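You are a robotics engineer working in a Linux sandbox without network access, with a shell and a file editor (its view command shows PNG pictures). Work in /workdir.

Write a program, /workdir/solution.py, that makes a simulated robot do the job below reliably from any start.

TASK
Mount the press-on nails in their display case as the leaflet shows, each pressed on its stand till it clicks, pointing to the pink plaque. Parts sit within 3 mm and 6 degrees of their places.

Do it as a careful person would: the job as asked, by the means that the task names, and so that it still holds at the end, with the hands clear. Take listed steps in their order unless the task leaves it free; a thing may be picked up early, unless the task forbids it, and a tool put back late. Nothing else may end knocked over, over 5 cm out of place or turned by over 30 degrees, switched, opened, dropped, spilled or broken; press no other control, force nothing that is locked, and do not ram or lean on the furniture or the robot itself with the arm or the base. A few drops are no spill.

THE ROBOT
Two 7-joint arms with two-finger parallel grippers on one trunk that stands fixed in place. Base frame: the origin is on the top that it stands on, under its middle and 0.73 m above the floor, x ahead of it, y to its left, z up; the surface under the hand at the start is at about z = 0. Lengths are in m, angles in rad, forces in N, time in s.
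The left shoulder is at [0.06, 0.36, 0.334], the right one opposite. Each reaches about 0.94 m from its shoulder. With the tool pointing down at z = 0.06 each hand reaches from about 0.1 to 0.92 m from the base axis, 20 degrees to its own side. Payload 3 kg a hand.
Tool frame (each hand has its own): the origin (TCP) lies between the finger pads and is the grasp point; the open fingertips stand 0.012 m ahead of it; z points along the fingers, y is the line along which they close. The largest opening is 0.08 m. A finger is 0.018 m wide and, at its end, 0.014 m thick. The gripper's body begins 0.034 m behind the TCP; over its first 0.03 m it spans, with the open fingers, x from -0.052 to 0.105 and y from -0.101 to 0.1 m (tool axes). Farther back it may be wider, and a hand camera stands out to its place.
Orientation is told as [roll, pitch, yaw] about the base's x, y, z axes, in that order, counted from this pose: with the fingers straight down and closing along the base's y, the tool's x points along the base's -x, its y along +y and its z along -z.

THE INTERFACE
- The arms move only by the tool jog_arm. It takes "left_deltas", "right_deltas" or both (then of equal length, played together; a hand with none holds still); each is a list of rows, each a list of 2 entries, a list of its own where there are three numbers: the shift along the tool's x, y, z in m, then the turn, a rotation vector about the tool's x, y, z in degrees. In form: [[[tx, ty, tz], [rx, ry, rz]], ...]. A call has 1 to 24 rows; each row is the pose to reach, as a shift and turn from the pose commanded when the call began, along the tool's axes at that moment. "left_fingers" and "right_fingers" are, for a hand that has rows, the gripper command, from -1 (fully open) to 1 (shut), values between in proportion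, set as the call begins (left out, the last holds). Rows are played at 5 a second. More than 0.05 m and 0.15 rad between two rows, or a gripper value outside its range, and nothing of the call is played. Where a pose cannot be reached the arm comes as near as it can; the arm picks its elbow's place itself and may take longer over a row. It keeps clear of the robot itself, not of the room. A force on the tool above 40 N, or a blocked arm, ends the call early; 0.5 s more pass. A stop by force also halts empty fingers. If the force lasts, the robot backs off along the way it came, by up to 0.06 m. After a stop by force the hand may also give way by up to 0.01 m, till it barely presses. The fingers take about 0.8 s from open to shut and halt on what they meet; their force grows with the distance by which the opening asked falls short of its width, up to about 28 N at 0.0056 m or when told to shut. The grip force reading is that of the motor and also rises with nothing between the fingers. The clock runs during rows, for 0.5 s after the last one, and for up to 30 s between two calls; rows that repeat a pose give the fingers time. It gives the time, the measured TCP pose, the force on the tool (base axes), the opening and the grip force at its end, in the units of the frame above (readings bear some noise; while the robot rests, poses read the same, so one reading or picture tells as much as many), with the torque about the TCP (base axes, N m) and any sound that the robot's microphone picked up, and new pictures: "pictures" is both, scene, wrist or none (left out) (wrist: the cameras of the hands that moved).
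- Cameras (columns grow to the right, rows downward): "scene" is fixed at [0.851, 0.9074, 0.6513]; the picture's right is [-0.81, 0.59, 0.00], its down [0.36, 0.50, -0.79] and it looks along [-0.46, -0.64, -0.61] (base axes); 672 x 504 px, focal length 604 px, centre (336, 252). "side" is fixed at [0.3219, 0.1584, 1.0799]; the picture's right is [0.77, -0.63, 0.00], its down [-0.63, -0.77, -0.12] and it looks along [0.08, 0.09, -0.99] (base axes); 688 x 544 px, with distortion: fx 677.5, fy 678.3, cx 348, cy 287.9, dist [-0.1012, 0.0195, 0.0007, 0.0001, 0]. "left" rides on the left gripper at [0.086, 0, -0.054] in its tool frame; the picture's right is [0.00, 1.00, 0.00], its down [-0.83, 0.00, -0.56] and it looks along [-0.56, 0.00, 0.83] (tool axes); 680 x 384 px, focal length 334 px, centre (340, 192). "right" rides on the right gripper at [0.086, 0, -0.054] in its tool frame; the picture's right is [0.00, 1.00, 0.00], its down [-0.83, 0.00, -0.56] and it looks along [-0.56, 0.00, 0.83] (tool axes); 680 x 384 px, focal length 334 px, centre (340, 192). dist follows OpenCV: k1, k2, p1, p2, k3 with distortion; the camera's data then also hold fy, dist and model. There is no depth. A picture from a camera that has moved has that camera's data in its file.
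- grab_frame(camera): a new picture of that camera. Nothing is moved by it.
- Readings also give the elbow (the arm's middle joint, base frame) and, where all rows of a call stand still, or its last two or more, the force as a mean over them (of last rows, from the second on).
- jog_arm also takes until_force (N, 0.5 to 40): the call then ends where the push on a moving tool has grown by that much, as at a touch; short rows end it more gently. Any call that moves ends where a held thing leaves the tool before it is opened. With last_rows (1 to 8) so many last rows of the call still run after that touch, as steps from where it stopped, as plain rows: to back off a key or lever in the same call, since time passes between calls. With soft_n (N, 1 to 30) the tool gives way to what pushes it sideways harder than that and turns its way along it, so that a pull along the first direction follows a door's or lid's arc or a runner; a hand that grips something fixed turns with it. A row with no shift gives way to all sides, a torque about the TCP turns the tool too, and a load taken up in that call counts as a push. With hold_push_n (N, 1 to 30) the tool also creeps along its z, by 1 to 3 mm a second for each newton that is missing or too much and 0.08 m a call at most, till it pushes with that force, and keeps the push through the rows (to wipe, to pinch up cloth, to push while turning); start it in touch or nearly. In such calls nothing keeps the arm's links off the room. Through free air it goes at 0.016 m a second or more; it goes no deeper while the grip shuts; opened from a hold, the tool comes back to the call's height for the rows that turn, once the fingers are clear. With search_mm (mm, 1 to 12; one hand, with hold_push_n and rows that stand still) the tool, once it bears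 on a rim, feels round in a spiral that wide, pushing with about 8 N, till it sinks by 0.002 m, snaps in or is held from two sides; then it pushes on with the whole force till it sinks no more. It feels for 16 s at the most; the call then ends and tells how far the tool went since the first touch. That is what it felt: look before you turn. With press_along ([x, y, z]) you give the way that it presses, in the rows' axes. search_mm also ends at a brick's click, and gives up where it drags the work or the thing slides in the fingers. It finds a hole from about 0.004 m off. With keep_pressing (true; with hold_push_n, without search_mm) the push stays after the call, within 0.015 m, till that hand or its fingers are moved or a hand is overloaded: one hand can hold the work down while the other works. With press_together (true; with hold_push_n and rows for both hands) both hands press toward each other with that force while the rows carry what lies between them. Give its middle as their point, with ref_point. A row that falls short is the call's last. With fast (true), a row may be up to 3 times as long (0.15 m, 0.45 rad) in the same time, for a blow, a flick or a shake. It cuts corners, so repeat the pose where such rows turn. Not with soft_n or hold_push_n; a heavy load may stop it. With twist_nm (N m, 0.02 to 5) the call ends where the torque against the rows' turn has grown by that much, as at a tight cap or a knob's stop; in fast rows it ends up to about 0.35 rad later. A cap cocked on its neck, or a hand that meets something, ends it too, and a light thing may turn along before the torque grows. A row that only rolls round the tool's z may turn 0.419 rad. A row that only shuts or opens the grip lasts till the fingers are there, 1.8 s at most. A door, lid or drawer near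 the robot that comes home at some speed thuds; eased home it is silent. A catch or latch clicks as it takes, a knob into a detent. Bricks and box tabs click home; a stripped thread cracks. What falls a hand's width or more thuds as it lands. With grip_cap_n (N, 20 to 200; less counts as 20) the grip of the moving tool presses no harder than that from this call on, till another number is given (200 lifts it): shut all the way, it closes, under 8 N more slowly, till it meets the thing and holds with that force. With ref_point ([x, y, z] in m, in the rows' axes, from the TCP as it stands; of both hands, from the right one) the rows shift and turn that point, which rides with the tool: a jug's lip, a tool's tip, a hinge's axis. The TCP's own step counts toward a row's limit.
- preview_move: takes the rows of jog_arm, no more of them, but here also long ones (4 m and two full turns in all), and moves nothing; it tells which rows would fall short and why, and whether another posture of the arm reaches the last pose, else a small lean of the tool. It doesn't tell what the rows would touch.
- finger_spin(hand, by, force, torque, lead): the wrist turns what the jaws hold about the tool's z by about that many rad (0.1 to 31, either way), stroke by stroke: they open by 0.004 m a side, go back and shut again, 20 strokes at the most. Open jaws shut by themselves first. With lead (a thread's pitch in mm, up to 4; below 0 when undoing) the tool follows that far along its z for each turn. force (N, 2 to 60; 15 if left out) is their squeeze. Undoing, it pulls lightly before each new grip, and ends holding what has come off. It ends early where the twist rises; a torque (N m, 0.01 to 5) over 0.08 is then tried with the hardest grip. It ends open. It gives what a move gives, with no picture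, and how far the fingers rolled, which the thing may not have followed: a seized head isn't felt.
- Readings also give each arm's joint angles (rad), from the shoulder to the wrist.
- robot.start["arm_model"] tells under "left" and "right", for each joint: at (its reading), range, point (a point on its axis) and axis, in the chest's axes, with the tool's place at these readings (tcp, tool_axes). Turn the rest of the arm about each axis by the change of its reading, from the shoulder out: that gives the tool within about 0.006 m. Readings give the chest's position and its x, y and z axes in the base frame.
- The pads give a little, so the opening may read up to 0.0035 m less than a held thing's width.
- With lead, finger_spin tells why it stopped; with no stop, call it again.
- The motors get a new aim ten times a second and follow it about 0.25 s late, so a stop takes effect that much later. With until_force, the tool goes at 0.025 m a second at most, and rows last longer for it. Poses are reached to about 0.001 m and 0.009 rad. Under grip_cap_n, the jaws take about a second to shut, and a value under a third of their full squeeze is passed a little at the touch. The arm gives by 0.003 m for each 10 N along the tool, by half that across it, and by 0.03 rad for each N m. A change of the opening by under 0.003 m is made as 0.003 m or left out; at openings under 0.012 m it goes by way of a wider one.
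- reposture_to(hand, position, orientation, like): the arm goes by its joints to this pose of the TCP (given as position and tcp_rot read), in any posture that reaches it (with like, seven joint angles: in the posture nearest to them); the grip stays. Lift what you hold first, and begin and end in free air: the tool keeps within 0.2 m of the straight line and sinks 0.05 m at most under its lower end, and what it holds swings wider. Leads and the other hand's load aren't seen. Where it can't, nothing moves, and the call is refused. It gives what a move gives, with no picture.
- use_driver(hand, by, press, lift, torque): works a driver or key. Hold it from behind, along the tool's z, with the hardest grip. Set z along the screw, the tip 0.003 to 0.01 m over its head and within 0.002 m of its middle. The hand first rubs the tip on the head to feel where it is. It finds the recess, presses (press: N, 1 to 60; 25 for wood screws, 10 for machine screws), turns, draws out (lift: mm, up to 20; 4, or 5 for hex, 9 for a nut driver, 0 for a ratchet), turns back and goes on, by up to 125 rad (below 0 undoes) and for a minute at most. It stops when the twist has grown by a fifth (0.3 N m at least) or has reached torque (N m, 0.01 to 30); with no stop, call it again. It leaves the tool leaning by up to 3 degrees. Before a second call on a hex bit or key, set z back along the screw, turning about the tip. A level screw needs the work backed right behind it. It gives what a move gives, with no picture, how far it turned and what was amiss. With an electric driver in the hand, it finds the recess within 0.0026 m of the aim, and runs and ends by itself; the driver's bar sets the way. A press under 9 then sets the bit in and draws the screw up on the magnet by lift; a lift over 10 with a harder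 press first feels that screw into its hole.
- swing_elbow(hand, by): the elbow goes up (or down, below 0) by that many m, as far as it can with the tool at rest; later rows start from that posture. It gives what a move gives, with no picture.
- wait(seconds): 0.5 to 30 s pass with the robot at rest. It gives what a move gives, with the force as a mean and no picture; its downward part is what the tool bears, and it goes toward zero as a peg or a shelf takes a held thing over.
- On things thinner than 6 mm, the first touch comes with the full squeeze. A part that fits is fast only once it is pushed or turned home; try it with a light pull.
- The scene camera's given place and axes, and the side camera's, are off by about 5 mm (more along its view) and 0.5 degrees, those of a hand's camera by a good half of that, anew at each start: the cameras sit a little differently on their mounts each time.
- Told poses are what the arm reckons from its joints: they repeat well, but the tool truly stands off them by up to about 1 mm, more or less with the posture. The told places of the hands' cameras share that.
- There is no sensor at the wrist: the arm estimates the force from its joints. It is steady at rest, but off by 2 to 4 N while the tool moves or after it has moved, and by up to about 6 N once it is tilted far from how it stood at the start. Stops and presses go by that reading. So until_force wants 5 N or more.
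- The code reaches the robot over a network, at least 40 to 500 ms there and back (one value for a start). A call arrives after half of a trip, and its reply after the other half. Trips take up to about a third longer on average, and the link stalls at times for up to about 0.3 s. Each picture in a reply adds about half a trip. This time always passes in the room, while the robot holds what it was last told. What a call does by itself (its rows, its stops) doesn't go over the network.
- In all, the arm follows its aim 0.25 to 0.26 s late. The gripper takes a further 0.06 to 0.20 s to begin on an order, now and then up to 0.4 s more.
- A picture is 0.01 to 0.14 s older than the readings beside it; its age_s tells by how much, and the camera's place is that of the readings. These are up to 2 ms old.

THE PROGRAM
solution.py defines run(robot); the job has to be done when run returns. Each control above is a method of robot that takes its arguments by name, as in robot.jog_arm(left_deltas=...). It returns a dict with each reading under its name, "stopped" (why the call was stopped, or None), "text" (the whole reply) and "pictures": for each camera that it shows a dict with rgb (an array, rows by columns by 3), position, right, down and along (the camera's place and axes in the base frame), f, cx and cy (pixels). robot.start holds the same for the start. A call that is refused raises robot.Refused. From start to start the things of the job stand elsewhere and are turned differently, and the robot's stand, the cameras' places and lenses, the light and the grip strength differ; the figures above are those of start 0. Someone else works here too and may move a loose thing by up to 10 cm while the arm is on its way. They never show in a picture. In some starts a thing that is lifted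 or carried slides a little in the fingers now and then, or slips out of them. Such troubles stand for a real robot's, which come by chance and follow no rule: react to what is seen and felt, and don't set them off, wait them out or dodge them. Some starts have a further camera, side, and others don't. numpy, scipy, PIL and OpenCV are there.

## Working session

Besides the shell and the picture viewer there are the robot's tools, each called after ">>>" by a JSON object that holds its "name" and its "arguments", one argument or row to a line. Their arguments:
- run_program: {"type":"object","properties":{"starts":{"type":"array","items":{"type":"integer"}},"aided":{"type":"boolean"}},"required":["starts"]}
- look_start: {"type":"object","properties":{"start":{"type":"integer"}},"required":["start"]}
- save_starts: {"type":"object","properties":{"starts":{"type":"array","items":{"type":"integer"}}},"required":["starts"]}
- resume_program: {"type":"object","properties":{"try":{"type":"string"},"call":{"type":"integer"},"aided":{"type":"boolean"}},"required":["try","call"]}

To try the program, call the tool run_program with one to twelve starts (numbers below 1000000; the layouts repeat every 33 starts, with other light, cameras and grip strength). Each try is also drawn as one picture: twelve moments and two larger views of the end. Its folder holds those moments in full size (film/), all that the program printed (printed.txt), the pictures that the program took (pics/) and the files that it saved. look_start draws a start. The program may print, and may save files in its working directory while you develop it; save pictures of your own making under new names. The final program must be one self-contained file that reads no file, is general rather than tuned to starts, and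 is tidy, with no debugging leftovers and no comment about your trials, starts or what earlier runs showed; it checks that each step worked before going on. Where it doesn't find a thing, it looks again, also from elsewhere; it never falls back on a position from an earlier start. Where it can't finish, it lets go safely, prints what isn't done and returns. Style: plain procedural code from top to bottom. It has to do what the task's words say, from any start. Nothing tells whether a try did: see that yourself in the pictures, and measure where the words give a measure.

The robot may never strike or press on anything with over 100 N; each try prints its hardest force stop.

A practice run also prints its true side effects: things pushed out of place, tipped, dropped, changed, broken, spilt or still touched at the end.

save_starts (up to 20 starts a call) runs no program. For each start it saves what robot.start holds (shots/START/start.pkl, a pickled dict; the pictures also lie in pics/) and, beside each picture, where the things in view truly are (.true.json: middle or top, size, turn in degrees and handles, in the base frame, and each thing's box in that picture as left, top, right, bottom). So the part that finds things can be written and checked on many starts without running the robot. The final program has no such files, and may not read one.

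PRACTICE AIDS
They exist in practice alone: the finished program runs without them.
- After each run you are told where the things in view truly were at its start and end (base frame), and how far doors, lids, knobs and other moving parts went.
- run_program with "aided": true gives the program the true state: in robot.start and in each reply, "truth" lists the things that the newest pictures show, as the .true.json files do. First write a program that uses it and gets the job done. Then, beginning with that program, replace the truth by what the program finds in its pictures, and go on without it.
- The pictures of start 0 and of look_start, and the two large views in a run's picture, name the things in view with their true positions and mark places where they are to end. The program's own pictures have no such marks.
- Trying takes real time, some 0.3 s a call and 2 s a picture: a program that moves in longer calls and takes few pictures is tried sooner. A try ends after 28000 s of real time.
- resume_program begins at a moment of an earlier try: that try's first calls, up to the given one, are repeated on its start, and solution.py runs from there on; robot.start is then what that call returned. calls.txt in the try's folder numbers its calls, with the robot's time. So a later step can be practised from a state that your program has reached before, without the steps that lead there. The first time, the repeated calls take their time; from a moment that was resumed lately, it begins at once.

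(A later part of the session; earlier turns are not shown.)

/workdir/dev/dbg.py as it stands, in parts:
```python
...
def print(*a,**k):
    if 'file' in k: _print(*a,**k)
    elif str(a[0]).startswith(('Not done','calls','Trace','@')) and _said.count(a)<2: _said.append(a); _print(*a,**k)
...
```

>>> {"name": "run_program", "arguments": {
  "starts": [772,773,774,775,776,777,778,779,780,781,782,783]
}}

```text
start 772: the program ran to its end; ended at 872 s after 416 calls; force stops 0; side effects: none; picture: runs/073_start772/film.png
truly, at the start (base frame, m): nail display base middle [0.346, 0.247, 0.011], turned -136.0 degrees; nail stand middle [0.494, 0.365, 0.023], turned -130.0 degrees; nail stand middle [0.238, 0.283, 0.023], turned 176.0 degrees; nail stand middle [0.545, 0.406, 0.023], turned 39.0 degrees; nail stand middle [0.301, 0.329, 0.023], turned 111.0 degrees; nail stand middle [0.352, 0.362, 0.023], turned -56.0 degrees; clear cover middle [0.502, 0.195, 0.034], turned 64.0 degrees; red nail tip middle [0.144, 0.127, 0.03], turned -156.0 degrees; blue nail tip middle [0.052, 0.185, 0.03], turned -156.0 degrees; white nail tip middle [0.126, 0.214, 0.03], turned 24.0 degrees; purple nail tip middle [0.106, 0.107, 0.03], turned 24.0 degrees; green nail tip middle [0.088, 0.201, 0.031], turned -156.0 degrees; leaflet middle [0.607, 0.016, 0.133], turned -137.0 degrees
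truly, at the end (base frame, m): nail display base middle [0.346, 0.247, 0.011], turned -136.0 degrees; nail stand middle [0.292, 0.196, 0.037], turned 78.0 degrees; nail stand middle [0.319, 0.221, 0.037], turned 115.0 degrees; nail stand middle [0.402, 0.3, 0.037], turned 47.0 degrees; nail stand middle [0.346, 0.248, 0.037], turned 142.0 degrees; nail stand middle [0.374, 0.274, 0.037], turned 3.0 degrees; clear cover middle [0.347, 0.248, 0.048], turned -136.0 degrees; red nail tip middle [0.4, 0.301, 0.058], turned -136.0 degrees; blue nail tip middle [0.373, 0.275, 0.058], turned -134.0 degrees; white nail tip middle [0.345, 0.249, 0.058], turned -137.0 degrees; purple nail tip middle [0.318, 0.223, 0.058], turned -139.0 degrees; green nail tip middle [0.29, 0.197, 0.058], turned -136.0 degrees; nail drying block middle [0.137, 0.125, 0.016], turned 180.0 degrees; leaflet middle [0.607, 0.016, 0.133], turned -137.0 degrees
red nail: the red isn't in its place

start 773: the program ran to its end; ended at 670 s after 388 calls; force stops 0; side effects: none; picture: runs/073_start773/film.png
truly, at the start (base frame, m): nail display base middle [0.343, 0.179, 0.011], turned 48.0 degrees; nail stand middle [0.513, 0.278, 0.023], turned -30.0 degrees; nail stand middle [0.381, 0.356, 0.023], turned 75.0 degrees; nail stand middle [0.443, 0.436, 0.023], turned 158.0 degrees; nail stand middle [0.312, 0.324, 0.023], turned -103.0 degrees; nail stand middle [0.501, 0.418, 0.023], turned -94.0 degrees; clear cover middle [0.53, 0.148, 0.034], turned 55.0 degrees; blue nail tip middle [0.107, 0.057, 0.03], turned -139.0 degrees; white nail tip middle [0.17, 0.106, 0.03], turned 41.0 degrees; purple nail tip middle [0.182, -0.002, 0.03], turned 41.0 degrees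; green nail tip middle [0.137, 0.083, 0.031], turned -139.0 degrees; leaflet middle [0.665, 0.055, 0.133], turned -135.0 degrees
truly, at the end (base frame, m): nail display base middle [0.343, 0.179, 0.011], turned 48.0 degrees; nail stand middle [0.344, 0.179, 0.037], turned -178.0 degrees; nail stand middle [0.318, 0.151, 0.037], turned 62.0 degrees; nail stand middle [0.369, 0.207, 0.037], turned 85.0 degrees; nail stand middle [0.293, 0.123, 0.037], turned 140.0 degrees; nail stand middle [0.395, 0.235, 0.037], turned 58.0 degrees; clear cover middle [0.344, 0.179, 0.048], turned 48.0 degrees; red nail tip middle [0.294, 0.121, 0.058], turned 48.0 degrees; blue nail tip middle [0.32, 0.149, 0.058], turned 48.0 degrees; white nail tip middle [0.345, 0.177, 0.058], turned 48.0 degrees; purple nail tip middle [0.371, 0.206, 0.058], turned 48.0 degrees; green nail tip middle [0.396, 0.234, 0.058], turned 47.0 degrees; leaflet middle [0.665, 0.055, 0.133], turned -135.0 degrees; nail drying block middle [0.19, 0.038, 0.016], turned -147.0 degrees

start 774: the program ran to its end; ended at 730 s after 426 calls; force stops 0; side effects: none; picture: runs/073_start774/film.png
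truly, at the start (base frame, m): nail display base middle [0.365, -0.272, 0.011], turned 24.0 degrees; nail stand middle [0.202, -0.326, 0.023], turned -154.0 degrees; nail stand middle [0.205, -0.083, 0.023], turned -158.0 degrees; nail stand middle [0.512, -0.201, 0.023], turned -75.0 degrees; nail stand middle [0.153, -0.167, 0.023], turned -20.0 degrees; nail stand middle [0.124, -0.237, 0.023], turned -74.0 degrees; clear cover middle [0.304, -0.118, 0.034], turned 56.0 degrees; red nail tip middle [0.575, -0.303, 0.03], turned -35.0 degrees; blue nail tip middle [0.574, -0.413, 0.03], turned -35.0 degrees; white nail tip middle [0.511, -0.364, 0.03], turned 145.0 degrees; purple nail tip middle [0.613, -0.326, 0.03], turned 145.0 degrees; green nail tip middle [0.542, -0.39, 0.031], turned -35.0 degrees; leaflet middle [0.579, 0.036, 0.133], turned -36.0 degrees; nail drying block middle [0.571, -0.347, 0.016], turned -35.0 degrees
truly, at the end (base frame, m): nail display base middle [0.394, -0.244, 0.011], turned 48.0 degrees; nail stand middle [0.419, -0.216, 0.037], turned -154.0 degrees; nail stand middle [0.394, -0.245, 0.037], turned -80.0 degrees; nail stand middle [0.343, -0.301, 0.037], turned -139.0 degrees; nail stand middle [0.368, -0.272, 0.037], turned -15.0 degrees; nail stand middle [0.444, -0.187, 0.037], turned -115.0 degrees; clear cover middle [0.394, -0.244, 0.048], turned 48.0 degrees; red nail tip middle [0.345, -0.302, 0.058], turned 48.0 degrees; blue nail tip middle [0.369, -0.274, 0.058], turned 47.0 degrees; white nail tip middle [0.395, -0.246, 0.058], turned 49.0 degrees; purple nail tip middle [0.421, -0.217, 0.058], turned 48.0 degrees; green nail tip middle [0.446, -0.189, 0.058], turned 47.0 degrees; leaflet middle [0.579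, 0.036, 0.133], turned -36.0 degrees; nail drying block middle [0.571, -0.347, 0.016], turned -35.0 degrees; nail polish bottle middle [0.371, 0.414, 0.037], turned -41.0 degrees; nail polish bottle middle [0.265, 0.47, 0.037], turned -37.0 degrees
purple nail: the purple isn't in its place

start 775: the program ran to its end; ended at 919 s after 436 calls; force stops 0; side effects: none; picture: runs/073_start775/film.png
truly, at the start (base frame, m): nail display base middle [0.363, -0.196, 0.011], turned -127.0 degrees; nail stand middle [0.22, -0.172, 0.023], turned -147.0 degrees; nail stand middle [0.311, -0.107, 0.023], turned -79.0 degrees; nail stand middle [0.123, -0.06, 0.023], turned 92.0 degrees; nail stand middle [0.169, -0.324, 0.023], turned 39.0 degrees; nail stand middle [0.092, -0.114, 0.023], turned -102.0 degrees; clear cover middle [0.588, -0.258, 0.034], turned -41.0 degrees; red nail tip middle [0.475, -0.438, 0.03], turned -59.0 degrees; blue nail tip middle [0.429, -0.537, 0.03], turned -59.0 degrees; white nail tip middle [0.391, -0.467, 0.03], turned 121.0 degrees; purple nail tip middle [0.5, -0.474, 0.03], turned 121.0 degrees; green nail tip middle [0.409, -0.503, 0.031], turned -59.0 degrees; leaflet middle [0.618, 0.033, 0.133], turned -54.0 degrees; nail drying block middle [0.453, -0.476, 0.016], turned -59.0 degrees
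truly, at the end (base frame, m): nail display base middle [0.363, -0.196, 0.011], turned -127.0 degrees; nail stand middle [0.386, -0.165, 0.037], turned -171.0 degrees; nail stand middle [0.409, -0.135, 0.037], turned 77.0 degrees; nail stand middle [0.363, -0.196, 0.037], turned -65.0 degrees; nail stand middle [0.317, -0.257, 0.037], turned -13.0 degrees; nail stand middle [0.34, -0.226, 0.037], turned 54.0 degrees; clear cover middle [0.364, -0.196, 0.048], turned 53.0 degrees; red nail tip middle [0.408, -0.134, 0.058], turned -127.0 degrees; blue nail tip middle [0.385, -0.164, 0.058], turned -127.0 degrees; white nail tip middle [0.361, -0.195, 0.058], turned -126.0 degrees; purple nail tip middle [0.339, -0.225, 0.058], turned -127.0 degrees; green nail tip middle [0.316, -0.256, 0.058], turned -128.0 degrees; nail drying block middle [0.453, -0.476, 0.016], turned -59.0 degrees; leaflet middle [0.618, 0.033, 0.133], turned -54.0 degrees
purple nail: the purple isn't in its place

start 776: the program ran to its end; ended at 758 s after 405 calls; force stops 0; side effects: none; picture: runs/073_start776/film.png
truly, at the start (base frame, m): nail display base middle [0.431, 0.36, 0.011], turned 139.0 degrees; nail stand middle [0.256, 0.307, 0.023], turned 56.0 degrees; nail stand middle [0.503, 0.548, 0.023], turned -152.0 degrees; nail stand middle [0.25, 0.244, 0.023], turned 61.0 degrees; nail stand middle [0.464, 0.064, 0.023], turned 128.0 degrees; nail stand middle [0.366, 0.146, 0.023], turned -38.0 degrees; clear cover middle [0.623, 0.246, 0.034], turned -153.0 degrees; red nail tip middle [0.154, 0.096, 0.03], turned -154.0 degrees; blue nail tip middle [0.058, 0.149, 0.03], turned -154.0 degrees; white nail tip middle [0.132, 0.181, 0.03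], turned 26.0 degrees; purple nail tip middle [0.116, 0.073, 0.03], turned 26.0 degrees; green nail tip middle [0.094, 0.166, 0.031], turned -154.0 degrees; leaflet middle [0.61, -0.038, 0.133], turned -140.0 degrees
truly, at the end (base frame, m): nail display base middle [0.433, 0.318, 0.011], turned 138.0 degrees; nail stand middle [0.376, 0.369, 0.037], turned 46.0 degrees; nail stand middle [0.433, 0.318, 0.037], turned -27.0 degrees; nail stand middle [0.462, 0.293, 0.037], turned 78.0 degrees; nail stand middle [0.405, 0.344, 0.037], turned -65.0 degrees; nail stand middle [0.49, 0.268, 0.037], turned -50.0 degrees; clear cover middle [0.434, 0.318, 0.048], turned 138.0 degrees; red nail tip middle [0.491, 0.269, 0.058], turned 137.0 degrees; blue nail tip middle [0.463, 0.294, 0.058], turned 138.0 degrees; white nail tip middle [0.435, 0.319, 0.058], turned 138.0 degrees; purple nail tip middle [0.406, 0.345, 0.058], turned 139.0 degrees; green nail tip middle [0.377, 0.37, 0.058], turned 139.0 degrees; nail drying block middle [0.157, 0.121, 0.016], turned -130.0 degrees

start 777: the program ran to its end; ended at 857 s after 481 calls; force stops 0; side effects: none; picture: runs/073_start777/film.png
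truly, at the start (base frame, m): nail display base middle [0.253, -0.256, 0.011], turned 134.0 degrees; nail stand middle [0.414, -0.22, 0.023], turned -145.0 degrees; nail stand middle [0.331, -0.213, 0.023], turned -21.0 degrees; nail stand middle [0.218, -0.401, 0.023], turned 120.0 degrees; nail stand middle [0.027, -0.183, 0.023], turned 121.0 degrees; nail stand middle [0.2, -0.05, 0.023], turned -9.0 degrees; clear cover middle [0.538, -0.205, 0.034], turned -36.0 degrees; red nail tip middle [0.485, -0.333, 0.03], turned -55.0 degrees; blue nail tip middle [0.447, -0.436, 0.03], turned -55.0 degrees; white nail tip middle [0.404, -0.368, 0.03], turned 125.0 degrees; purple nail tip middle [0.513, -0.367, 0.03], turned 125.0 degrees; green nail tip middle [0.424, -0.403, 0.031], turned -55.0 degrees; leaflet middle [0.585, -0.008, 0.133], turned -47.0 degrees; nail drying block middle [0.466, -0.373, 0.016], turned -55.0 degrees
truly, at the end (base frame, m): nail display base middle [0.28, -0.228, 0.011], turned 110.0 degrees; nail stand middle [0.293, -0.265, 0.037], turned -62.0 degrees; nail stand middle [0.306, -0.3, 0.037], turned -32.0 degrees; nail stand middle [0.254, -0.156, 0.037], turned -146.0 degrees; nail stand middle [0.267, -0.193, 0.037], turned -24.0 degrees; nail stand middle [0.28, -0.229, 0.037], turned 174.0 degrees; clear cover middle [0.28, -0.228, 0.048], turned -70.0 degrees; red nail tip middle [0.308, -0.3, 0.058], turned 109.0 degrees; blue nail tip middle [0.295, -0.264, 0.058], turned 108.0 degrees; white nail tip middle [0.281, -0.228, 0.058], turned 108.0 degrees; purple nail tip middle [0.268, -0.192, 0.058], turned 110.0 degrees; green nail tip middle [0.256, -0.156, 0.058], turned 110.0 degrees; nail drying block middle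 [0.466, -0.373, 0.016], turned -55.0 degrees; leaflet middle [0.585, -0.008, 0.133], turned -47.0 degrees
stand in hole 5: the right hand fell short: out of reach
white nail: the left hand fell short: out of reach

start 778: the program ran to its end; ended at 1096 s after 581 calls; force stops 0; side effects: none; picture: runs/073_start778/film.png
truly, at the start (base frame, m): nail display base middle [0.249, -0.185, 0.011], turned 5.0 degrees; nail stand middle [0.134, -0.004, 0.023], turned 14.0 degrees; nail stand middle [0.329, 0.053, 0.023], turned 53.0 degrees; nail stand middle [0.073, -0.162, 0.023], turned -8.0 degrees; nail stand middle [0.197, 0.077, 0.023], turned 146.0 degrees; nail stand middle [0.149, 0.118, 0.023], turned -98.0 degrees; clear cover middle [0.415, -0.113, 0.034], turned -43.0 degrees; red nail tip middle [0.387, -0.364, 0.03], turned -60.0 degrees; blue nail tip middle [0.339, -0.462, 0.03], turned -60.0 degrees; white nail tip middle [0.303, -0.391, 0.03], turned 120.0 degrees; purple nail tip middle [0.412, -0.4, 0.03], turned 120.0 degrees; green nail tip middle [0.319, -0.427, 0.031], turned -60.0 degrees; leaflet middle [0.559, 0.1, 0.133], turned -39.0 degrees; nail drying block middle [0.364, -0.402, 0.016], turned -60.0 degrees
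truly, at the end (base frame, m): nail display base middle [0.261, -0.171, 0.011], turned -7.0 degrees; nail stand middle [0.262, -0.172, 0.037], turned 172.0 degrees; nail stand middle [0.186, -0.163, 0.037], turned 31.0 degrees; nail stand middle [0.223, -0.167, 0.037], turned 48.0 degrees; nail stand middle [0.299, -0.176, 0.037], turned 141.0 degrees; nail stand middle [0.337, -0.18, 0.037], turned 155.0 degrees; clear cover middle [0.261, -0.172, 0.048], turned -7.0 degrees; red nail tip middle [0.185, -0.165, 0.058], turned -7.0 degrees; blue nail tip middle [0.223, -0.169, 0.058], turned -10.0 degrees; white nail tip middle [0.262, -0.174, 0.058], turned -3.0 degrees; purple nail tip middle [0.299, -0.178, 0.058], turned -5.0 degrees; green nail tip middle [0.337, -0.182, 0.058], turned -5.0 degrees; nail drying block middle [0.364, -0.402, 0.016], turned -60.0 degrees; leaflet middle [0.559, 0.1, 0.133], turned -39.0 degrees
stand in hole 5: the stand 4 slipped out of the fingers
white nail: the white slipped out of the fingers
green nail: the green sits badly in the fingers

start 779: the program ran to its end; ended at 781 s after 464 calls; force stops 0; side effects: none; picture: runs/073_start779/film.png
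truly, at the start (base frame, m): nail display base middle [0.249, 0.347, 0.011], turned 36.0 degrees; nail stand middle [0.34, 0.467, 0.023], turned -6.0 degrees; nail stand middle [0.239, 0.49, 0.023], turned -158.0 degrees; nail stand middle [0.382, 0.44, 0.023], turned -6.0 degrees; nail stand middle [0.48, 0.453, 0.023], turned -95.0 degrees; nail stand middle [0.393, 0.189, 0.023], turned 150.0 degrees; clear cover middle [0.503, 0.214, 0.034], turned -52.0 degrees; red nail tip middle [0.245, 0.024, 0.03], turned -166.0 degrees; blue nail tip middle [0.163, 0.097, 0.03], turned -166.0 degrees; white nail tip middle [0.242, 0.112, 0.03], turned 14.0 degrees; purple nail tip middle [0.203, 0.01, 0.03], turned 14.0 degrees; green nail tip middle [0.202, 0.106, 0.031], turned -166.0 degrees; leaflet middle [0.623, -0.01, 0.133], turned -133.0 degrees; nail polish bottle middle [0.944, 0.23, 0.037], turned -131.0 degrees
truly, at the end (base frame, m): nail display base middle [0.27, 0.318, 0.011], turned 45.0 degrees; nail stand middle [0.271, 0.318, 0.037], turned 9.0 degrees; nail stand middle [0.298, 0.345, 0.037], turned -125.0 degrees; nail stand middle [0.244, 0.292, 0.037], turned 85.0 degrees; nail stand middle [0.324, 0.372, 0.037], turned -79.0 degrees; nail stand middle [0.217, 0.264, 0.037], turned -166.0 degrees; clear cover middle [0.27, 0.318, 0.048], turned 45.0 degrees; red nail tip middle [0.219, 0.263, 0.058], turned 46.0 degrees; blue nail tip middle [0.245, 0.29, 0.058], turned 50.0 degrees; white nail tip middle [0.272, 0.317, 0.058], turned 45.0 degrees; purple nail tip middle [0.299, 0.344, 0.058], turned 47.0 degrees; green nail tip middle [0.326, 0.371, 0.058], turned 48.0 degrees; nail drying block middle [0.214, 0.056, 0.016], turned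 -166.0 degrees; leaflet middle [0.623, -0.01, 0.133], turned -133.0 degrees
blue nail: the blue isn't in its place
blue nail: the blue isn't in its place

start 780: the program ran to its end; ended at 1015 s after 533 calls; force stops 0; side effects: none; picture: runs/073_start780/film.png
truly, at the start (base frame, m): nail display base middle [0.153, -0.173, 0.011], turned -105.0 degrees; nail stand middle [0.459, -0.267, 0.023], turned 110.0 degrees; nail stand middle [0.322, -0.168, 0.023], turned -41.0 degrees; nail stand middle [0.286, -0.217, 0.023], turned 36.0 degrees; nail stand middle [0.205, 0.022, 0.023], turned 154.0 degrees; nail stand middle [0.116, 0.076, 0.023], turned -114.0 degrees; clear cover middle [0.432, -0.111, 0.034], turned -5.0 degrees; red nail tip middle [0.46, -0.416, 0.03], turned -73.0 degrees; blue nail tip middle [0.392, -0.502, 0.03], turned -73.0 degrees; white nail tip middle [0.372, -0.424, 0.03], turned 107.0 degrees; purple nail tip middle [0.477, -0.458, 0.03], turned 107.0 degrees; green nail tip middle [0.381, -0.463, 0.031], turned -73.0 degrees; leaflet middle [0.649, 0.029, 0.133], turned -47.0 degrees; nail drying block middle [0.43, -0.449, 0.016], turned -73.0 degrees
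truly, at the end (base frame, m): nail display base middle [0.18, -0.143, 0.011], turned -82.0 degrees; nail stand middle [0.18, -0.143, 0.037], turned 44.0 degrees; nail stand middle [0.186, -0.181, 0.037], turned 177.0 degrees; nail stand middle [0.175, -0.106, 0.037], turned 87.0 degrees; nail stand middle [0.169, -0.068, 0.037], turned 132.0 degrees; nail stand middle [0.191, -0.219, 0.037], turned -71.0 degrees; clear cover middle [0.18, -0.143, 0.048], turned -82.0 degrees; red nail tip middle [0.167, -0.068, 0.058], turned -82.0 degrees; blue nail tip middle [0.174, -0.107, 0.058], turned -82.0 degrees; white nail tip middle [0.178, -0.143, 0.058], turned -81.0 degrees; purple nail tip middle [0.184, -0.181, 0.058], turned -84.0 degrees; green nail tip middle [0.189, -0.22, 0.058], turned -78.0 degrees; nail drying block middle [0.431, -0.41, 0.016], turned -97.0 degrees
green nail: the blue isn't in its place

start 781: the program ran to its end; ended at 697 s after 397 calls; force stops 0; side effects: none; picture: runs/073_start781/film.png
truly, at the start (base frame, m): nail display base middle [0.283, -0.225, 0.011], turned 139.0 degrees; nail stand middle [0.128, -0.172, 0.023], turned -17.0 degrees; nail stand middle [0.273, -0.362, 0.023], turned -130.0 degrees; nail stand middle [0.461, -0.381, 0.023], turned 53.0 degrees; nail stand middle [0.03, -0.142, 0.023], turned -7.0 degrees; nail stand middle [0.223, -0.047, 0.023], turned -143.0 degrees; clear cover middle [0.385, -0.078, 0.034], turned -167.0 degrees; red nail tip middle [0.577, -0.267, 0.03], turned -42.0 degrees; blue nail tip middle [0.563, -0.376, 0.03], turned -42.0 degrees; white nail tip middle [0.506, -0.319, 0.03], turned 138.0 degrees; purple nail tip middle [0.612, -0.294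, 0.03], turned 138.0 degrees; green nail tip middle [0.533, -0.349, 0.031], turned -42.0 degrees; leaflet middle [0.617, 0.026, 0.133], turned -44.0 degrees; nail drying block middle [0.568, -0.31, 0.016], turned -42.0 degrees
truly, at the end (base frame, m): nail display base middle [0.311, -0.199, 0.011], turned 150.0 degrees; nail stand middle [0.311, -0.198, 0.037], turned -122.0 degrees; nail stand middle [0.278, -0.18, 0.037], turned 20.0 degrees; nail stand middle [0.377, -0.236, 0.037], turned 68.0 degrees; nail stand middle [0.246, -0.161, 0.037], turned -129.0 degrees; nail stand middle [0.344, -0.218, 0.037], turned 67.0 degrees; clear cover middle [0.312, -0.199, 0.048], turned 150.0 degrees; red nail tip middle [0.378, -0.235, 0.058], turned 150.0 degrees; blue nail tip middle [0.345, -0.217, 0.058], turned 150.0 degrees; white nail tip middle [0.312, -0.197, 0.058], turned 150.0 degrees; purple nail tip middle [0.279, -0.178, 0.058], turned 148.0 degrees; green nail tip middle [0.247, -0.159, 0.058], turned 149.0 degrees; nail drying block middle [0.568, -0.31, 0.016], turned -42.0 degrees; leaflet middle [0.617, 0.026, 0.133], turned -44.0 degrees

start 782: the program ran to its end; ended at 843 s after 479 calls; force stops 0; side effects: none; picture: runs/073_start782/film.png
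truly, at the start (base frame, m): nail display base middle [0.288, 0.355, 0.011], turned -25.0 degrees; nail stand middle [0.423, 0.45, 0.023], turned 83.0 degrees; nail stand middle [0.479, 0.431, 0.023], turned 16.0 degrees; nail stand middle [0.454, 0.35, 0.023], turned -22.0 degrees; nail stand middle [0.609, 0.431, 0.023], turned -50.0 degrees; nail stand middle [0.505, 0.546, 0.023], turned -39.0 degrees; clear cover middle [0.602, 0.24, 0.034], turned 66.0 degrees; red nail tip middle [0.344, 0.033, 0.03], turned -107.0 degrees; blue nail tip middle [0.24, 0.0, 0.03], turned -107.0 degrees; white nail tip middle [0.266, 0.075, 0.03], turned 73.0 degrees; purple nail tip middle [0.334, -0.01, 0.03], turned 73.0 degrees; green nail tip middle [0.251, 0.038, 0.031], turned -107.0 degrees; leaflet middle [0.704, 0.043, 0.133], turned -136.0 degrees; nail drying block middle [0.301, 0.023, 0.016], turned -107.0 degrees
truly, at the end (base frame, m): nail display base middle [0.324, 0.356, 0.011], turned -45.0 degrees; nail stand middle [0.324, 0.356, 0.037], turned 54.0 degrees; nail stand middle [0.297, 0.383, 0.037], turned 17.0 degrees; nail stand middle [0.27, 0.409, 0.037], turned 32.0 degrees; nail stand middle [0.378, 0.302, 0.037], turned -125.0 degrees; nail stand middle [0.351, 0.329, 0.037], turned -100.0 degrees; clear cover middle [0.324, 0.356, 0.048], turned 135.0 degrees; red nail tip middle [0.269, 0.408, 0.058], turned -45.0 degrees; blue nail tip middle [0.296, 0.382, 0.058], turned -44.0 degrees; white nail tip middle [0.323, 0.355, 0.058], turned -45.0 degrees; purple nail tip middle [0.35, 0.328, 0.058], turned -44.0 degrees; green nail tip middle [0.377, 0.301, 0.058], turned -45.0 degrees; nail drying block middle [0.301, 0.023, 0.016], turned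 -107.0 degrees; leaflet middle [0.704, 0.043, 0.133], turned -136.0 degrees
stand in hole 2: the right hand fell short: out of reach

start 783: the program ran to its end; ended at 661 s after 388 calls; force stops 0; side effects: none; picture: runs/073_start783/film.png
truly, at the start (base frame, m): nail display base middle [0.359, 0.228, 0.011], turned -125.0 degrees; nail stand middle [0.373, 0.504, 0.023], turned 95.0 degrees; nail stand middle [0.531, 0.46, 0.023], turned 62.0 degrees; nail stand middle [0.243, 0.263, 0.023], turned -2.0 degrees; nail stand middle [0.449, 0.465, 0.023], turned -140.0 degrees; nail stand middle [0.487, 0.361, 0.023], turned -150.0 degrees; clear cover middle [0.552, 0.242, 0.034], turned 35.0 degrees; red nail tip middle [0.235, 0.037, 0.03], turned -147.0 degrees; blue nail tip middle [0.134, 0.079, 0.03], turned -147.0 degrees; white nail tip middle [0.203, 0.119, 0.03], turned 33.0 degrees; purple nail tip middle [0.2, 0.01, 0.03], turned 33.0 degrees; green nail tip middle [0.167, 0.1, 0.031], turned -147.0 degrees; leaflet middle [0.593, 0.022, 0.133], turned -130.0 degrees
truly, at the end (base frame, m): nail display base middle [0.359, 0.228, 0.011], turned -125.0 degrees; nail stand middle [0.337, 0.197, 0.037], turned 1.0 degrees; nail stand middle [0.316, 0.166, 0.037], turned -48.0 degrees; nail stand middle [0.382, 0.26, 0.037], turned 67.0 degrees; nail stand middle [0.36, 0.228, 0.037], turned -142.0 degrees; nail stand middle [0.403, 0.291, 0.037], turned 25.0 degrees; clear cover middle [0.36, 0.228, 0.048], turned -125.0 degrees; red nail tip middle [0.402, 0.292, 0.058], turned -126.0 degrees; blue nail tip middle [0.38, 0.261, 0.058], turned -126.0 degrees; white nail tip middle [0.358, 0.229, 0.058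], turned -126.0 degrees; purple nail tip middle [0.336, 0.198, 0.058], turned -125.0 degrees; green nail tip middle [0.315, 0.167, 0.058], turned -124.0 degrees; nail drying block middle [0.224, 0.084, 0.016], turned -159.0 degrees; leaflet middle [0.593, 0.022, 0.133], turned -130.0 degrees
```

View /workdir/runs/073_start779/film.png

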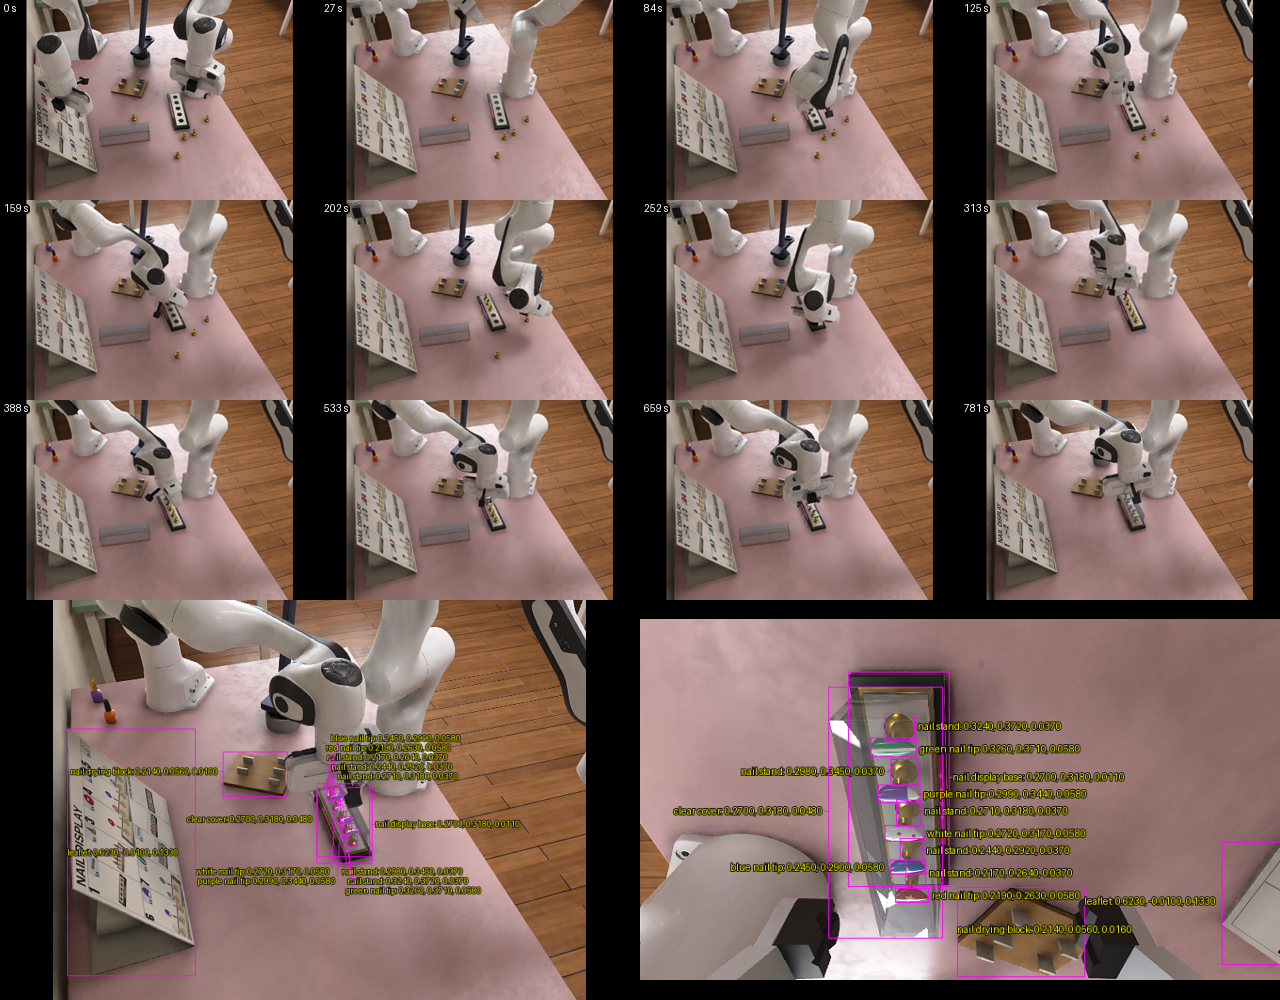

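```bash
cd /workdir; ls runs/073_start779 runs/073_start779/film | head -30; for f in $(grep -l "^# *straighten\|straighten" runs/0[5-7]*/log.txt); do echo "== $f"; grep -E "straighten|placed (red|blue|white|purple|green)" $f | grep -B1 -A1 straighten | cut -c1-170; done | head -90
```

```text
runs/073_start779:
calls.txt
film
film.png
pics
printed.txt
solution.py

runs/073_start779/film:
00_0s.png
01_27s.png
02_84s.png
03_125s.png
04_159s.png
05_202s.png
06_252s.png
07_313s.png
08_388s.png
09_533s.png
10_659s.png
11_781s.png
== runs/050_start484/log.txt
# placed green agreement 0.47 [0.0 -0.1 0.0 mm 0.0 0.0 -0.6 deg] | err 0.6 0.0 -0.1 yaw -0 tilt 0 true tilt 0
# straighten purple 1.2
# placed red agreement 0.76 [0.6 0.2 0.0 mm -0.0 -0.0 0.9 deg] | err 1.0 -0.1 -0.5 yaw -1 tilt 0 true tilt 0
== runs/050_start485/log.txt
# placed red agreement 0.82 [0.1 -0.0 -0.0 mm 0.0 -0.0 3.0 deg] | err -0.0 0.8 0.2 yaw -2 tilt 0 true tilt 0
# straighten red 19.3
# placed red agreement 0.86 [0.1 0.3 0.0 mm -0.0 -0.0 0.7 deg] | err 0.1 0.8 -0.0 yaw 0 tilt 0 true tilt 0
# straighten blue 5.1
# placed red agreement 0.84 [0.3 0.3 0.0 mm -0.0 0.0 0.7 deg] | err -0.3 1.0 0.0 yaw 1 tilt 0 true tilt 0
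--
# placed white agreement 0.62 [-0.4 -0.3 -0.0 mm -0.0 0.0 0.8 deg] | err 1.4 0.1 -0.1 yaw -0 tilt 0 true tilt 0
# straighten purple 1.9
# placed red agreement 0.84 [0.3 0.3 0.0 mm 0.0 0.0 0.1 deg] | err -0.3 1.2 -0.3 yaw 0 tilt 0 true tilt 0
--
# placed purple agreement 0.76 [0.0 0.4 -0.0 mm -0.0 -0.0 -2.5 deg] | err 0.4 -0.1 0.0 yaw 1 tilt 0 true tilt 0
# straighten green 1.2
# placed red agreement 0.84 [0.4 0.5 -0.0 mm -0.0 -0.0 0.6 deg] | err -0.2 1.4 0.0 yaw 1 tilt 0 true tilt 0
== runs/050_start486/log.txt
# placed blue agreement 0.80 [-0.2 -0.2 0.1 mm 0.0 -0.0 1.1 deg] | err -0.6 -0.4 -0.6 yaw -1 tilt 0 true tilt 0
# straighten white 1.2
# placed red agreement 0.69 [-0.3 0.1 0.1 mm -0.0 -0.0 -2.3 deg] | err -0.5 -0.3 -0.3 yaw -0 tilt 0 true tilt 0
--
# placed white agreement 0.52 [-0.1 0.1 0.1 mm -0.0 0.0 -3.5 deg] | err -0.5 -0.3 0.1 yaw 4 tilt 0 true tilt 0
# straighten purple 1.2
# placed red agreement 0.69 [-0.1 0.3 0.1 mm -0.0 -0.0 -2.1 deg] | err -0.5 -0.7 -0.1 yaw -0 tilt 0 true tilt 0
== runs/050_start488/log.txt
# placed red agreement 0.76 [2.6 2.4 0.0 mm -0.0 0.0 10.0 deg] | err 1.8 -0.6 -1.8 yaw -10 tilt 0 true tilt 0
# straighten red 2.8
# placed red agreement 0.60 [-0.1 0.4 0.0 mm -0.0 -0.0 -3.5 deg] | err 0.3 -0.2 -1.9 yaw 3 tilt 0 true tilt 0
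--
# placed red agreement 0.86 [0.5 0.3 0.0 mm 0.0 0.0 -5.6 deg] | err -0.5 -0.3 -0.8 yaw 6 tilt 0 true tilt 0
# straighten red 2.8
# placed red agreement 0.67 [-0.4 -0.4 0.1 mm -0.0 -0.0 0.1 deg] | err -0.3 -0.5 -0.9 yaw 0 tilt 0 true tilt 0
--
# placed red agreement 0.65 [-0.3 -0.3 0.1 mm 0.0 -0.0 0.6 deg] | err -0.1 -0.6 -1.2 yaw -0 tilt 0 true tilt 0
# straighten blue 2.4
# placed red agreement 0.65 [-0.2 -0.1 0.0 mm -0.0 -0.0 -0.2 deg] | err -0.2 -0.5 -1.3 yaw -0 tilt 0 true tilt 0
--
# placed blue agreement 0.81 [0.1 -0.1 0.0 mm 0.0 -0.0 -0.2 deg] | err -0.4 -0.4 -0.5 yaw 0 tilt 0 true tilt 0
# straighten white 2.1
# placed red agreement 0.60 [0.0 -0.8 -0.0 mm -0.0 0.0 0.9 deg] | err -1.1 -1.0 -0.7 yaw -0 tilt 0 true tilt 0
--
# placed white agreement 0.41 [-0.4 -0.1 0.0 mm -0.0 0.0 0.2 deg] | err 0.3 0.1 0.4 yaw 0 tilt 1 true tilt 0
# straighten purple 1.7
# placed red agreement 0.63 [-0.0 -0.1 0.0 mm 0.0 0.0 0.3 deg] | err -0.1 -0.4 0.3 yaw 0 tilt 1 true tilt 0
--
# placed purple agreement 0.77 [-0.0 0.0 0.1 mm -0.0 -0.0 -1.3 deg] | err -0.6 0.1 0.2 yaw 1 tilt 0 true tilt 0
# straighten green 1.4
# placed red agreement 0.67 [-0.2 -0.3 0.1 mm 0.0 -0.0 -0.0 deg] | err -0.3 -0.5 0.1 yaw 0 tilt 0 true tilt 0
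== runs/050_start489/log.txt
# placed blue agreement 0.79 [-0.3 0.2 0.1 mm 0.0 -0.0 0.4 deg] | err 0.0 0.3 -0.1 yaw 1 tilt 0 true tilt 0
# straighten white 1.3
# placed red agreement 0.75 [0.1 -0.2 0.0 mm -0.0 -0.0 1.9 deg] | err 1.0 0.0 -0.5 yaw -1 tilt 0 true tilt 0
== runs/050_start490/log.txt
# placed red agreement 0.84 [-0.1 0.6 0.0 mm 0.0 0.0 -3.8 deg] | err 0.4 0.2 -0.0 yaw 3 tilt 0 true tilt 0
# straighten red 2.3
# placed red agreement 0.84 [-0.2 -0.2 0.1 mm 0.0 -0.0 -0.6 deg] | err 0.5 -0.1 -0.1 yaw 0 tilt 0 true tilt 0
== runs/050_start491/log.txt
# placed purple agreement 0.76 [0.1 -0.1 -0.0 mm -0.0 -0.0 -0.2 deg] | err 0.1 0.6 -0.4 yaw -1 tilt 0 true tilt 0
# straighten blue 1.2
# placed red agreement 0.84 [-0.3 0.2 0.0 mm 0.0 0.0 -1.4 deg] | err 0.3 -0.5 -0.1 yaw 0 tilt 0 true tilt 0
--
# placed purple agreement 0.78 [0.1 -0.1 0.1 mm -0.0 0.0 -1.8 deg] | err 0.3 0.6 -0.3 yaw -1 tilt 0 true tilt 0
# straighten green 0.7
# placed red agreement 0.87 [-0.5 0.3 0.0 mm 0.0 -0.0 0.1 deg] | err 0.3 -0.4 -0.4 yaw 0 tilt 0 true tilt 0
== runs/050_start493/log.txt
# placed blue agreement 0.70 [-0.1 0.1 0.1 mm 0.0 -0.0 -2.0 deg] | err 0.0 0.3 -0.9 yaw 3 tilt 1 true tilt 0
# straighten white 1.8
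# placed red agreement 0.77 [0.3 0.4 0.0 mm -0.0 -0.0 -1.2 deg] | err -0.7 -0.4 -0.4 yaw 1 tilt 1 true tilt 0
--
# placed red agreement 0.82 [0.2 0.0 0.1 mm 0.0 -0.0 -0.7 deg] | err 0.0 -0.9 -0.1 yaw 1 tilt 0 true tilt 0
# straighten blue 1.4
# placed red agreement 0.84 [0.1 0.1 0.1 mm 0.0 -0.0 0.2 deg] | err -0.7 -0.5 -0.1 yaw 1 tilt 0 true tilt 0
# placed blue agreement 0.82 [0.1 0.2 0.0 mm 0.0 -0.0 0.1 deg] | err -0.5 -0.2 -0.0 yaw 0 tilt 0 true tilt 0
# straighten white 1.9
# placed red agreement 0.85 [-0.1 -0.1 0.0 mm 0.0 -0.0 0.5 deg] | err -0.5 -0.5 -0.4 yaw 1 tilt 0 true tilt 0
--
# placed purple agreement 0.73 [0.1 -0.2 0.1 mm 0.0 0.0 0.9 deg] | err 0.6 -0.4 -0.0 yaw -2 tilt 1 true tilt 0
# straighten green 6.1
# placed red agreement 0.81 [0.1 0.1 0.1 mm 0.0 -0.0 -0.5 deg] | err -0.7 -0.8 0.6 yaw 0 tilt 1 true tilt 0
== runs/050_start495/log.txt
# placed purple agreement 0.75 [-0.2 -0.5 -0.0 mm 0.0 0.0 0.3 deg] | err 0.7 -1.1 -0.1 yaw 0 tilt 0 true tilt 0
# straighten white 1.8
# placed red agreement 0.83 [-0.3 -0.7 -0.0 mm -0.0 -0.0 3.0 deg] | err 1.3 -0.5 -0.6 yaw 0 tilt 0 true tilt 0
--
# placed purple agreement 0.75 [0.0 -0.3 -0.0 mm 0.0 -0.0 -0.1 deg] | err 0.9 -0.8 0.1 yaw 0 tilt 0 true tilt 0
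# straighten green 1.2
# placed red agreement 0.80 [-0.2 -0.7 0.0 mm -0.0 -0.0 2.3 deg] | err 1.2 -0.5 -0.5 yaw 0 tilt 0 true tilt 0
== runs/051_start497/log.txt
```

```bash
cd /workdir; cat > /tmp/t3.py <<'E'
import glob,re,collections
import numpy as np
N='red blue white purple green'.split()
fin=collections.defaultdict(list)
for f in sorted(glob.glob('/workdir/runs/0[5-7]*/log.txt')):
    run=f.split('/')[-2]
    if run[:3]=='050': continue
    last={}; pend={}; clicked=set(); 
    for l in open(f):
        m=re.match(r'# placed (\w+) agreement (\S+) \[.* (\S+) deg\](?: \| err .* yaw (\S+) tilt \S+ true)?',l)
        if m and m[1] in N:
            last[m[1]]=(float(m[3]),m[4] and -float(m[4]))
            if m[1] in pend:
                print(run,m[1],pend.pop(m[1]),'->',last[m[1]])
        m=re.match(r'# press plan (\w+)',l)
        if m: clicked.add(m[1])
        m=re.match(r'# straighten (\w+) (\S+)',l)
        if m: pend[m[1]]=('clicked' if m[1] in clicked else 'loose',m[2],last.get(m[1]))
    for n,(a,b) in last.items():
        if b is not None: fin[n].append((a,b,run))
for n in N:
    a=np.array([x[:2] for x in fin[n]]); ok=np.abs(a[:,1])<12; d=(a[:,0]-a[:,1])[ok]
    print(n,len(a),'meas-true sd %.2f max %.1f'%(d.std(),np.abs(d).max()),np.bincount(np.abs(a[ok,1]).astype(int)))
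E
python3 /tmp/t3.py | tail -70
```

```text
066_start1038 red ('clicked', '1.6', (-5.0, -6.0)) -> (1.1, 0.0)
066_start1038 white ('clicked', '1.2', (4.0, 5.0)) -> (0.9, 1.0)
066_start1041 red ('clicked', '1.2', (-5.3, -5.0)) -> (1.3, 1.0)
066_start1045 red ('clicked', '1.1', (2.9, 5.0)) -> (-0.1, -1.0)
066_start1045 white ('clicked', '1.1', (-3.7, -5.0)) -> (-0.6, -1.0)
066_start1047 red ('clicked', '1.0', (-7.3, -4.0)) -> (0.2, 0.0)
066_start1050 white ('loose', '1.4', (-3.0, -9.0)) -> (1.4, 3.0)
066_start1050 purple ('clicked', '1.1', (-3.3, -4.0)) -> (-0.4, -0.0)
066_start1053 red ('loose', '0.5', None) -> (0.5, -1.0)
066_start1053 blue ('loose', '1.2', (-7.3, -8.0)) -> (-7.0, -7.0)
066_start1053 blue ('clicked', '0.6', (-6.4, -7.0)) -> (1.2, 1.0)
066_start1055 blue ('clicked', '1.5', (4.2, 5.0)) -> (0.1, -1.0)
066_start1055 white ('clicked', '1.2', (3.2, 3.0)) -> (-0.5, -0.0)
067_start1030 red ('clicked', '1.1', (4.2, 4.0)) -> (1.0, 1.0)
067_start1030 blue ('clicked', '1.2', (5.7, 4.0)) -> (0.6, 1.0)
067_start1032 red ('clicked', '1.1', (4.6, 6.0)) -> (0.4, -0.0)
067_start1033 red ('clicked', '1.1', (2.9, 4.0)) -> (0.9, 0.0)
067_start1033 blue ('clicked', '1.7', (4.1, 4.0)) -> (-0.0, -1.0)
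067_start1033 white ('clicked', '1.2', (-4.3, -5.0)) -> (-2.3, -1.0)
067_start1033 purple ('clicked', '1.2', (3.6, 2.0)) -> (0.6, 0.0)
067_start1034 red ('loose', '1.1', None) -> (0.0, -1.0)
067_start1034 blue ('clicked', '1.5', (3.4, 3.0)) -> (0.9, 0.0)
067_start1038 red ('clicked', '1.7', (3.9, 1.0)) -> (1.5, -0.0)
067_start1041 white ('clicked', '1.6', (4.4, 4.0)) -> (-2.0, -2.0)
067_start1047 red ('loose', '1.2', (-11.6, -5.0)) -> (-0.7, 0.0)
067_start1047 blue ('clicked', '1.2', (3.9, 4.0)) -> (0.2, -1.0)
067_start1050 blue ('loose', '1.7', (14.2, 18.0)) -> (1.5, 1.0)
067_start1053 red ('clicked', '0.6', (-8.1, -8.0)) -> (1.2, 0.0)
067_start1053 blue ('clicked', '1.6', (4.2, 2.0)) -> (0.7, 0.0)
067_start1053 purple ('clicked', '0.6', (-3.8, -2.0)) -> (1.1, -0.0)
067_start1055 white ('clicked', '1.2', (5.6, 5.0)) -> (-0.1, -0.0)
067_start1055 purple ('clicked', '1.2', (-4.0, -4.0)) -> (-2.1, -0.0)
067_start1055 red ('clicked', '1.2', (3.0, 2.0)) -> (0.5, 1.0)
068_start714 green ('clicked', '2.7', (4.2, 4.0)) -> (-0.8, 0.0)
068_start715 red ('clicked', '1.1', (-5.3, -3.0)) -> (-3.8, -1.0)
068_start715 purple ('clicked', '1.3', (-5.3, -5.0)) -> (-1.9, -1.0)
068_start716 blue ('loose', '20.5', None) -> (1.3, 2.0)
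068_start718 purple ('clicked', '5.6', (6.4, 5.0)) -> (0.5, -1.0)
068_start719 red ('clicked', '4.1', (-6.0, -3.0)) -> (-0.1, 0.0)
068_start722 red ('clicked', '1.2', (3.7, 2.0)) -> (0.4, 1.0)
068_start722 purple ('clicked', '0.7', (-3.3, -3.0)) -> (-1.5, -0.0)
068_start723 green ('loose', '0.7', (-8.2, -9.0)) -> (-1.2, -1.0)
069_start724 blue ('clicked', '1.6', (6.0, 5.0)) -> (0.1, 0.0)
069_start724 purple ('clicked', '3.4', (6.1, 5.0)) -> (-1.5, -1.0)
069_start726 red ('clicked', '5.4', (6.3, 5.0)) -> (2.1, 0.0)
069_start727 blue ('loose', '1.6', (5.7, 9.0)) -> (1.9, 1.0)
069_start727 purple ('clicked', '1.4', (4.4, 4.0)) -> (-0.1, -0.0)
069_start727 red ('clicked', '1.3', (-3.6, -2.0)) -> (1.0, -0.0)
069_start729 blue ('clicked', '8.8', (6.9, 6.0)) -> (0.7, -0.0)
069_start732 red ('clicked', '0.6', (3.4, 3.0)) -> (1.7, 1.0)
069_start732 purple ('clicked', '1.7', (-3.6, -4.0)) -> (0.5, 0.0)
070_start737 blue ('clicked', '2.6', (5.0, 4.0)) -> (1.0, 0.0)
070_start737 green ('clicked', '1.2', (-3.9, -6.0)) -> (-0.0, 0.0)
070_start738 purple ('clicked', '0.7', (5.3, 5.0)) -> (-0.3, -0.0)
070_start739 blue ('clicked', '1.7', (4.4, 5.0)) -> (-1.3, 0.0)
070_start740 purple ('clicked', '1.2', (8.6, 9.0)) -> (-3.1, -1.0)
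070_start743 purple ('clicked', '2.5', (3.7, 1.0)) -> (0.4, 0.0)
070_start747 green ('clicked', '4.4', (2.9, -2.0)) -> (5.1, 1.0)
071_start751 red ('clicked', '1.2', (3.1, 5.0)) -> (1.0, 1.0)
071_start759 red ('clicked', '5.1', (6.0, 3.0)) -> (1.7, 0.0)
072_start760 red ('clicked', '1.2', (-6.7, -6.0)) -> (0.7, -0.0)
072_start760 blue ('loose', '2.5', None) -> (7.2, 7.0)
072_start760 blue ('loose', '2.1', (8.2, 7.0)) -> (0.8, 3.0)
072_start770 red ('clicked', '1.2', (-4.6, -3.0)) -> (1.0, 1.0)
072_start771 red ('clicked', '0.5', (-3.2, -4.0)) -> (-0.2, 0.0)
red 146 meas-true sd 1.06 max 2.7 [67 53 12  9  4]
blue 146 meas-true sd 0.82 max 2.5 [58 48 18 17  3  0  1]
white 129 meas-true sd 0.99 max 3.6 [50 58 13  5  1]
purple 118 meas-true sd 0.85 max 3.0 [42 54 13  6  1  1]
green 114 meas-true sd 1.15 max 4.8 [39 56 10  5  3]
```

```bash
cd /workdir; head -5 runs/073_start779/calls.txt | cut -c1-250; grep -n -i "snap" runs/073_start779/calls.txt | cut -c1-120 | head; python3 /tmp/t3.py | grep -E "'inf'" | head
```

```text
1 1.6 s jog_arm
2 3.4 s jog_arm
3 5.8 s reposture_to
4 8.3 s reposture_to
5 10.6 s reposture_to
```

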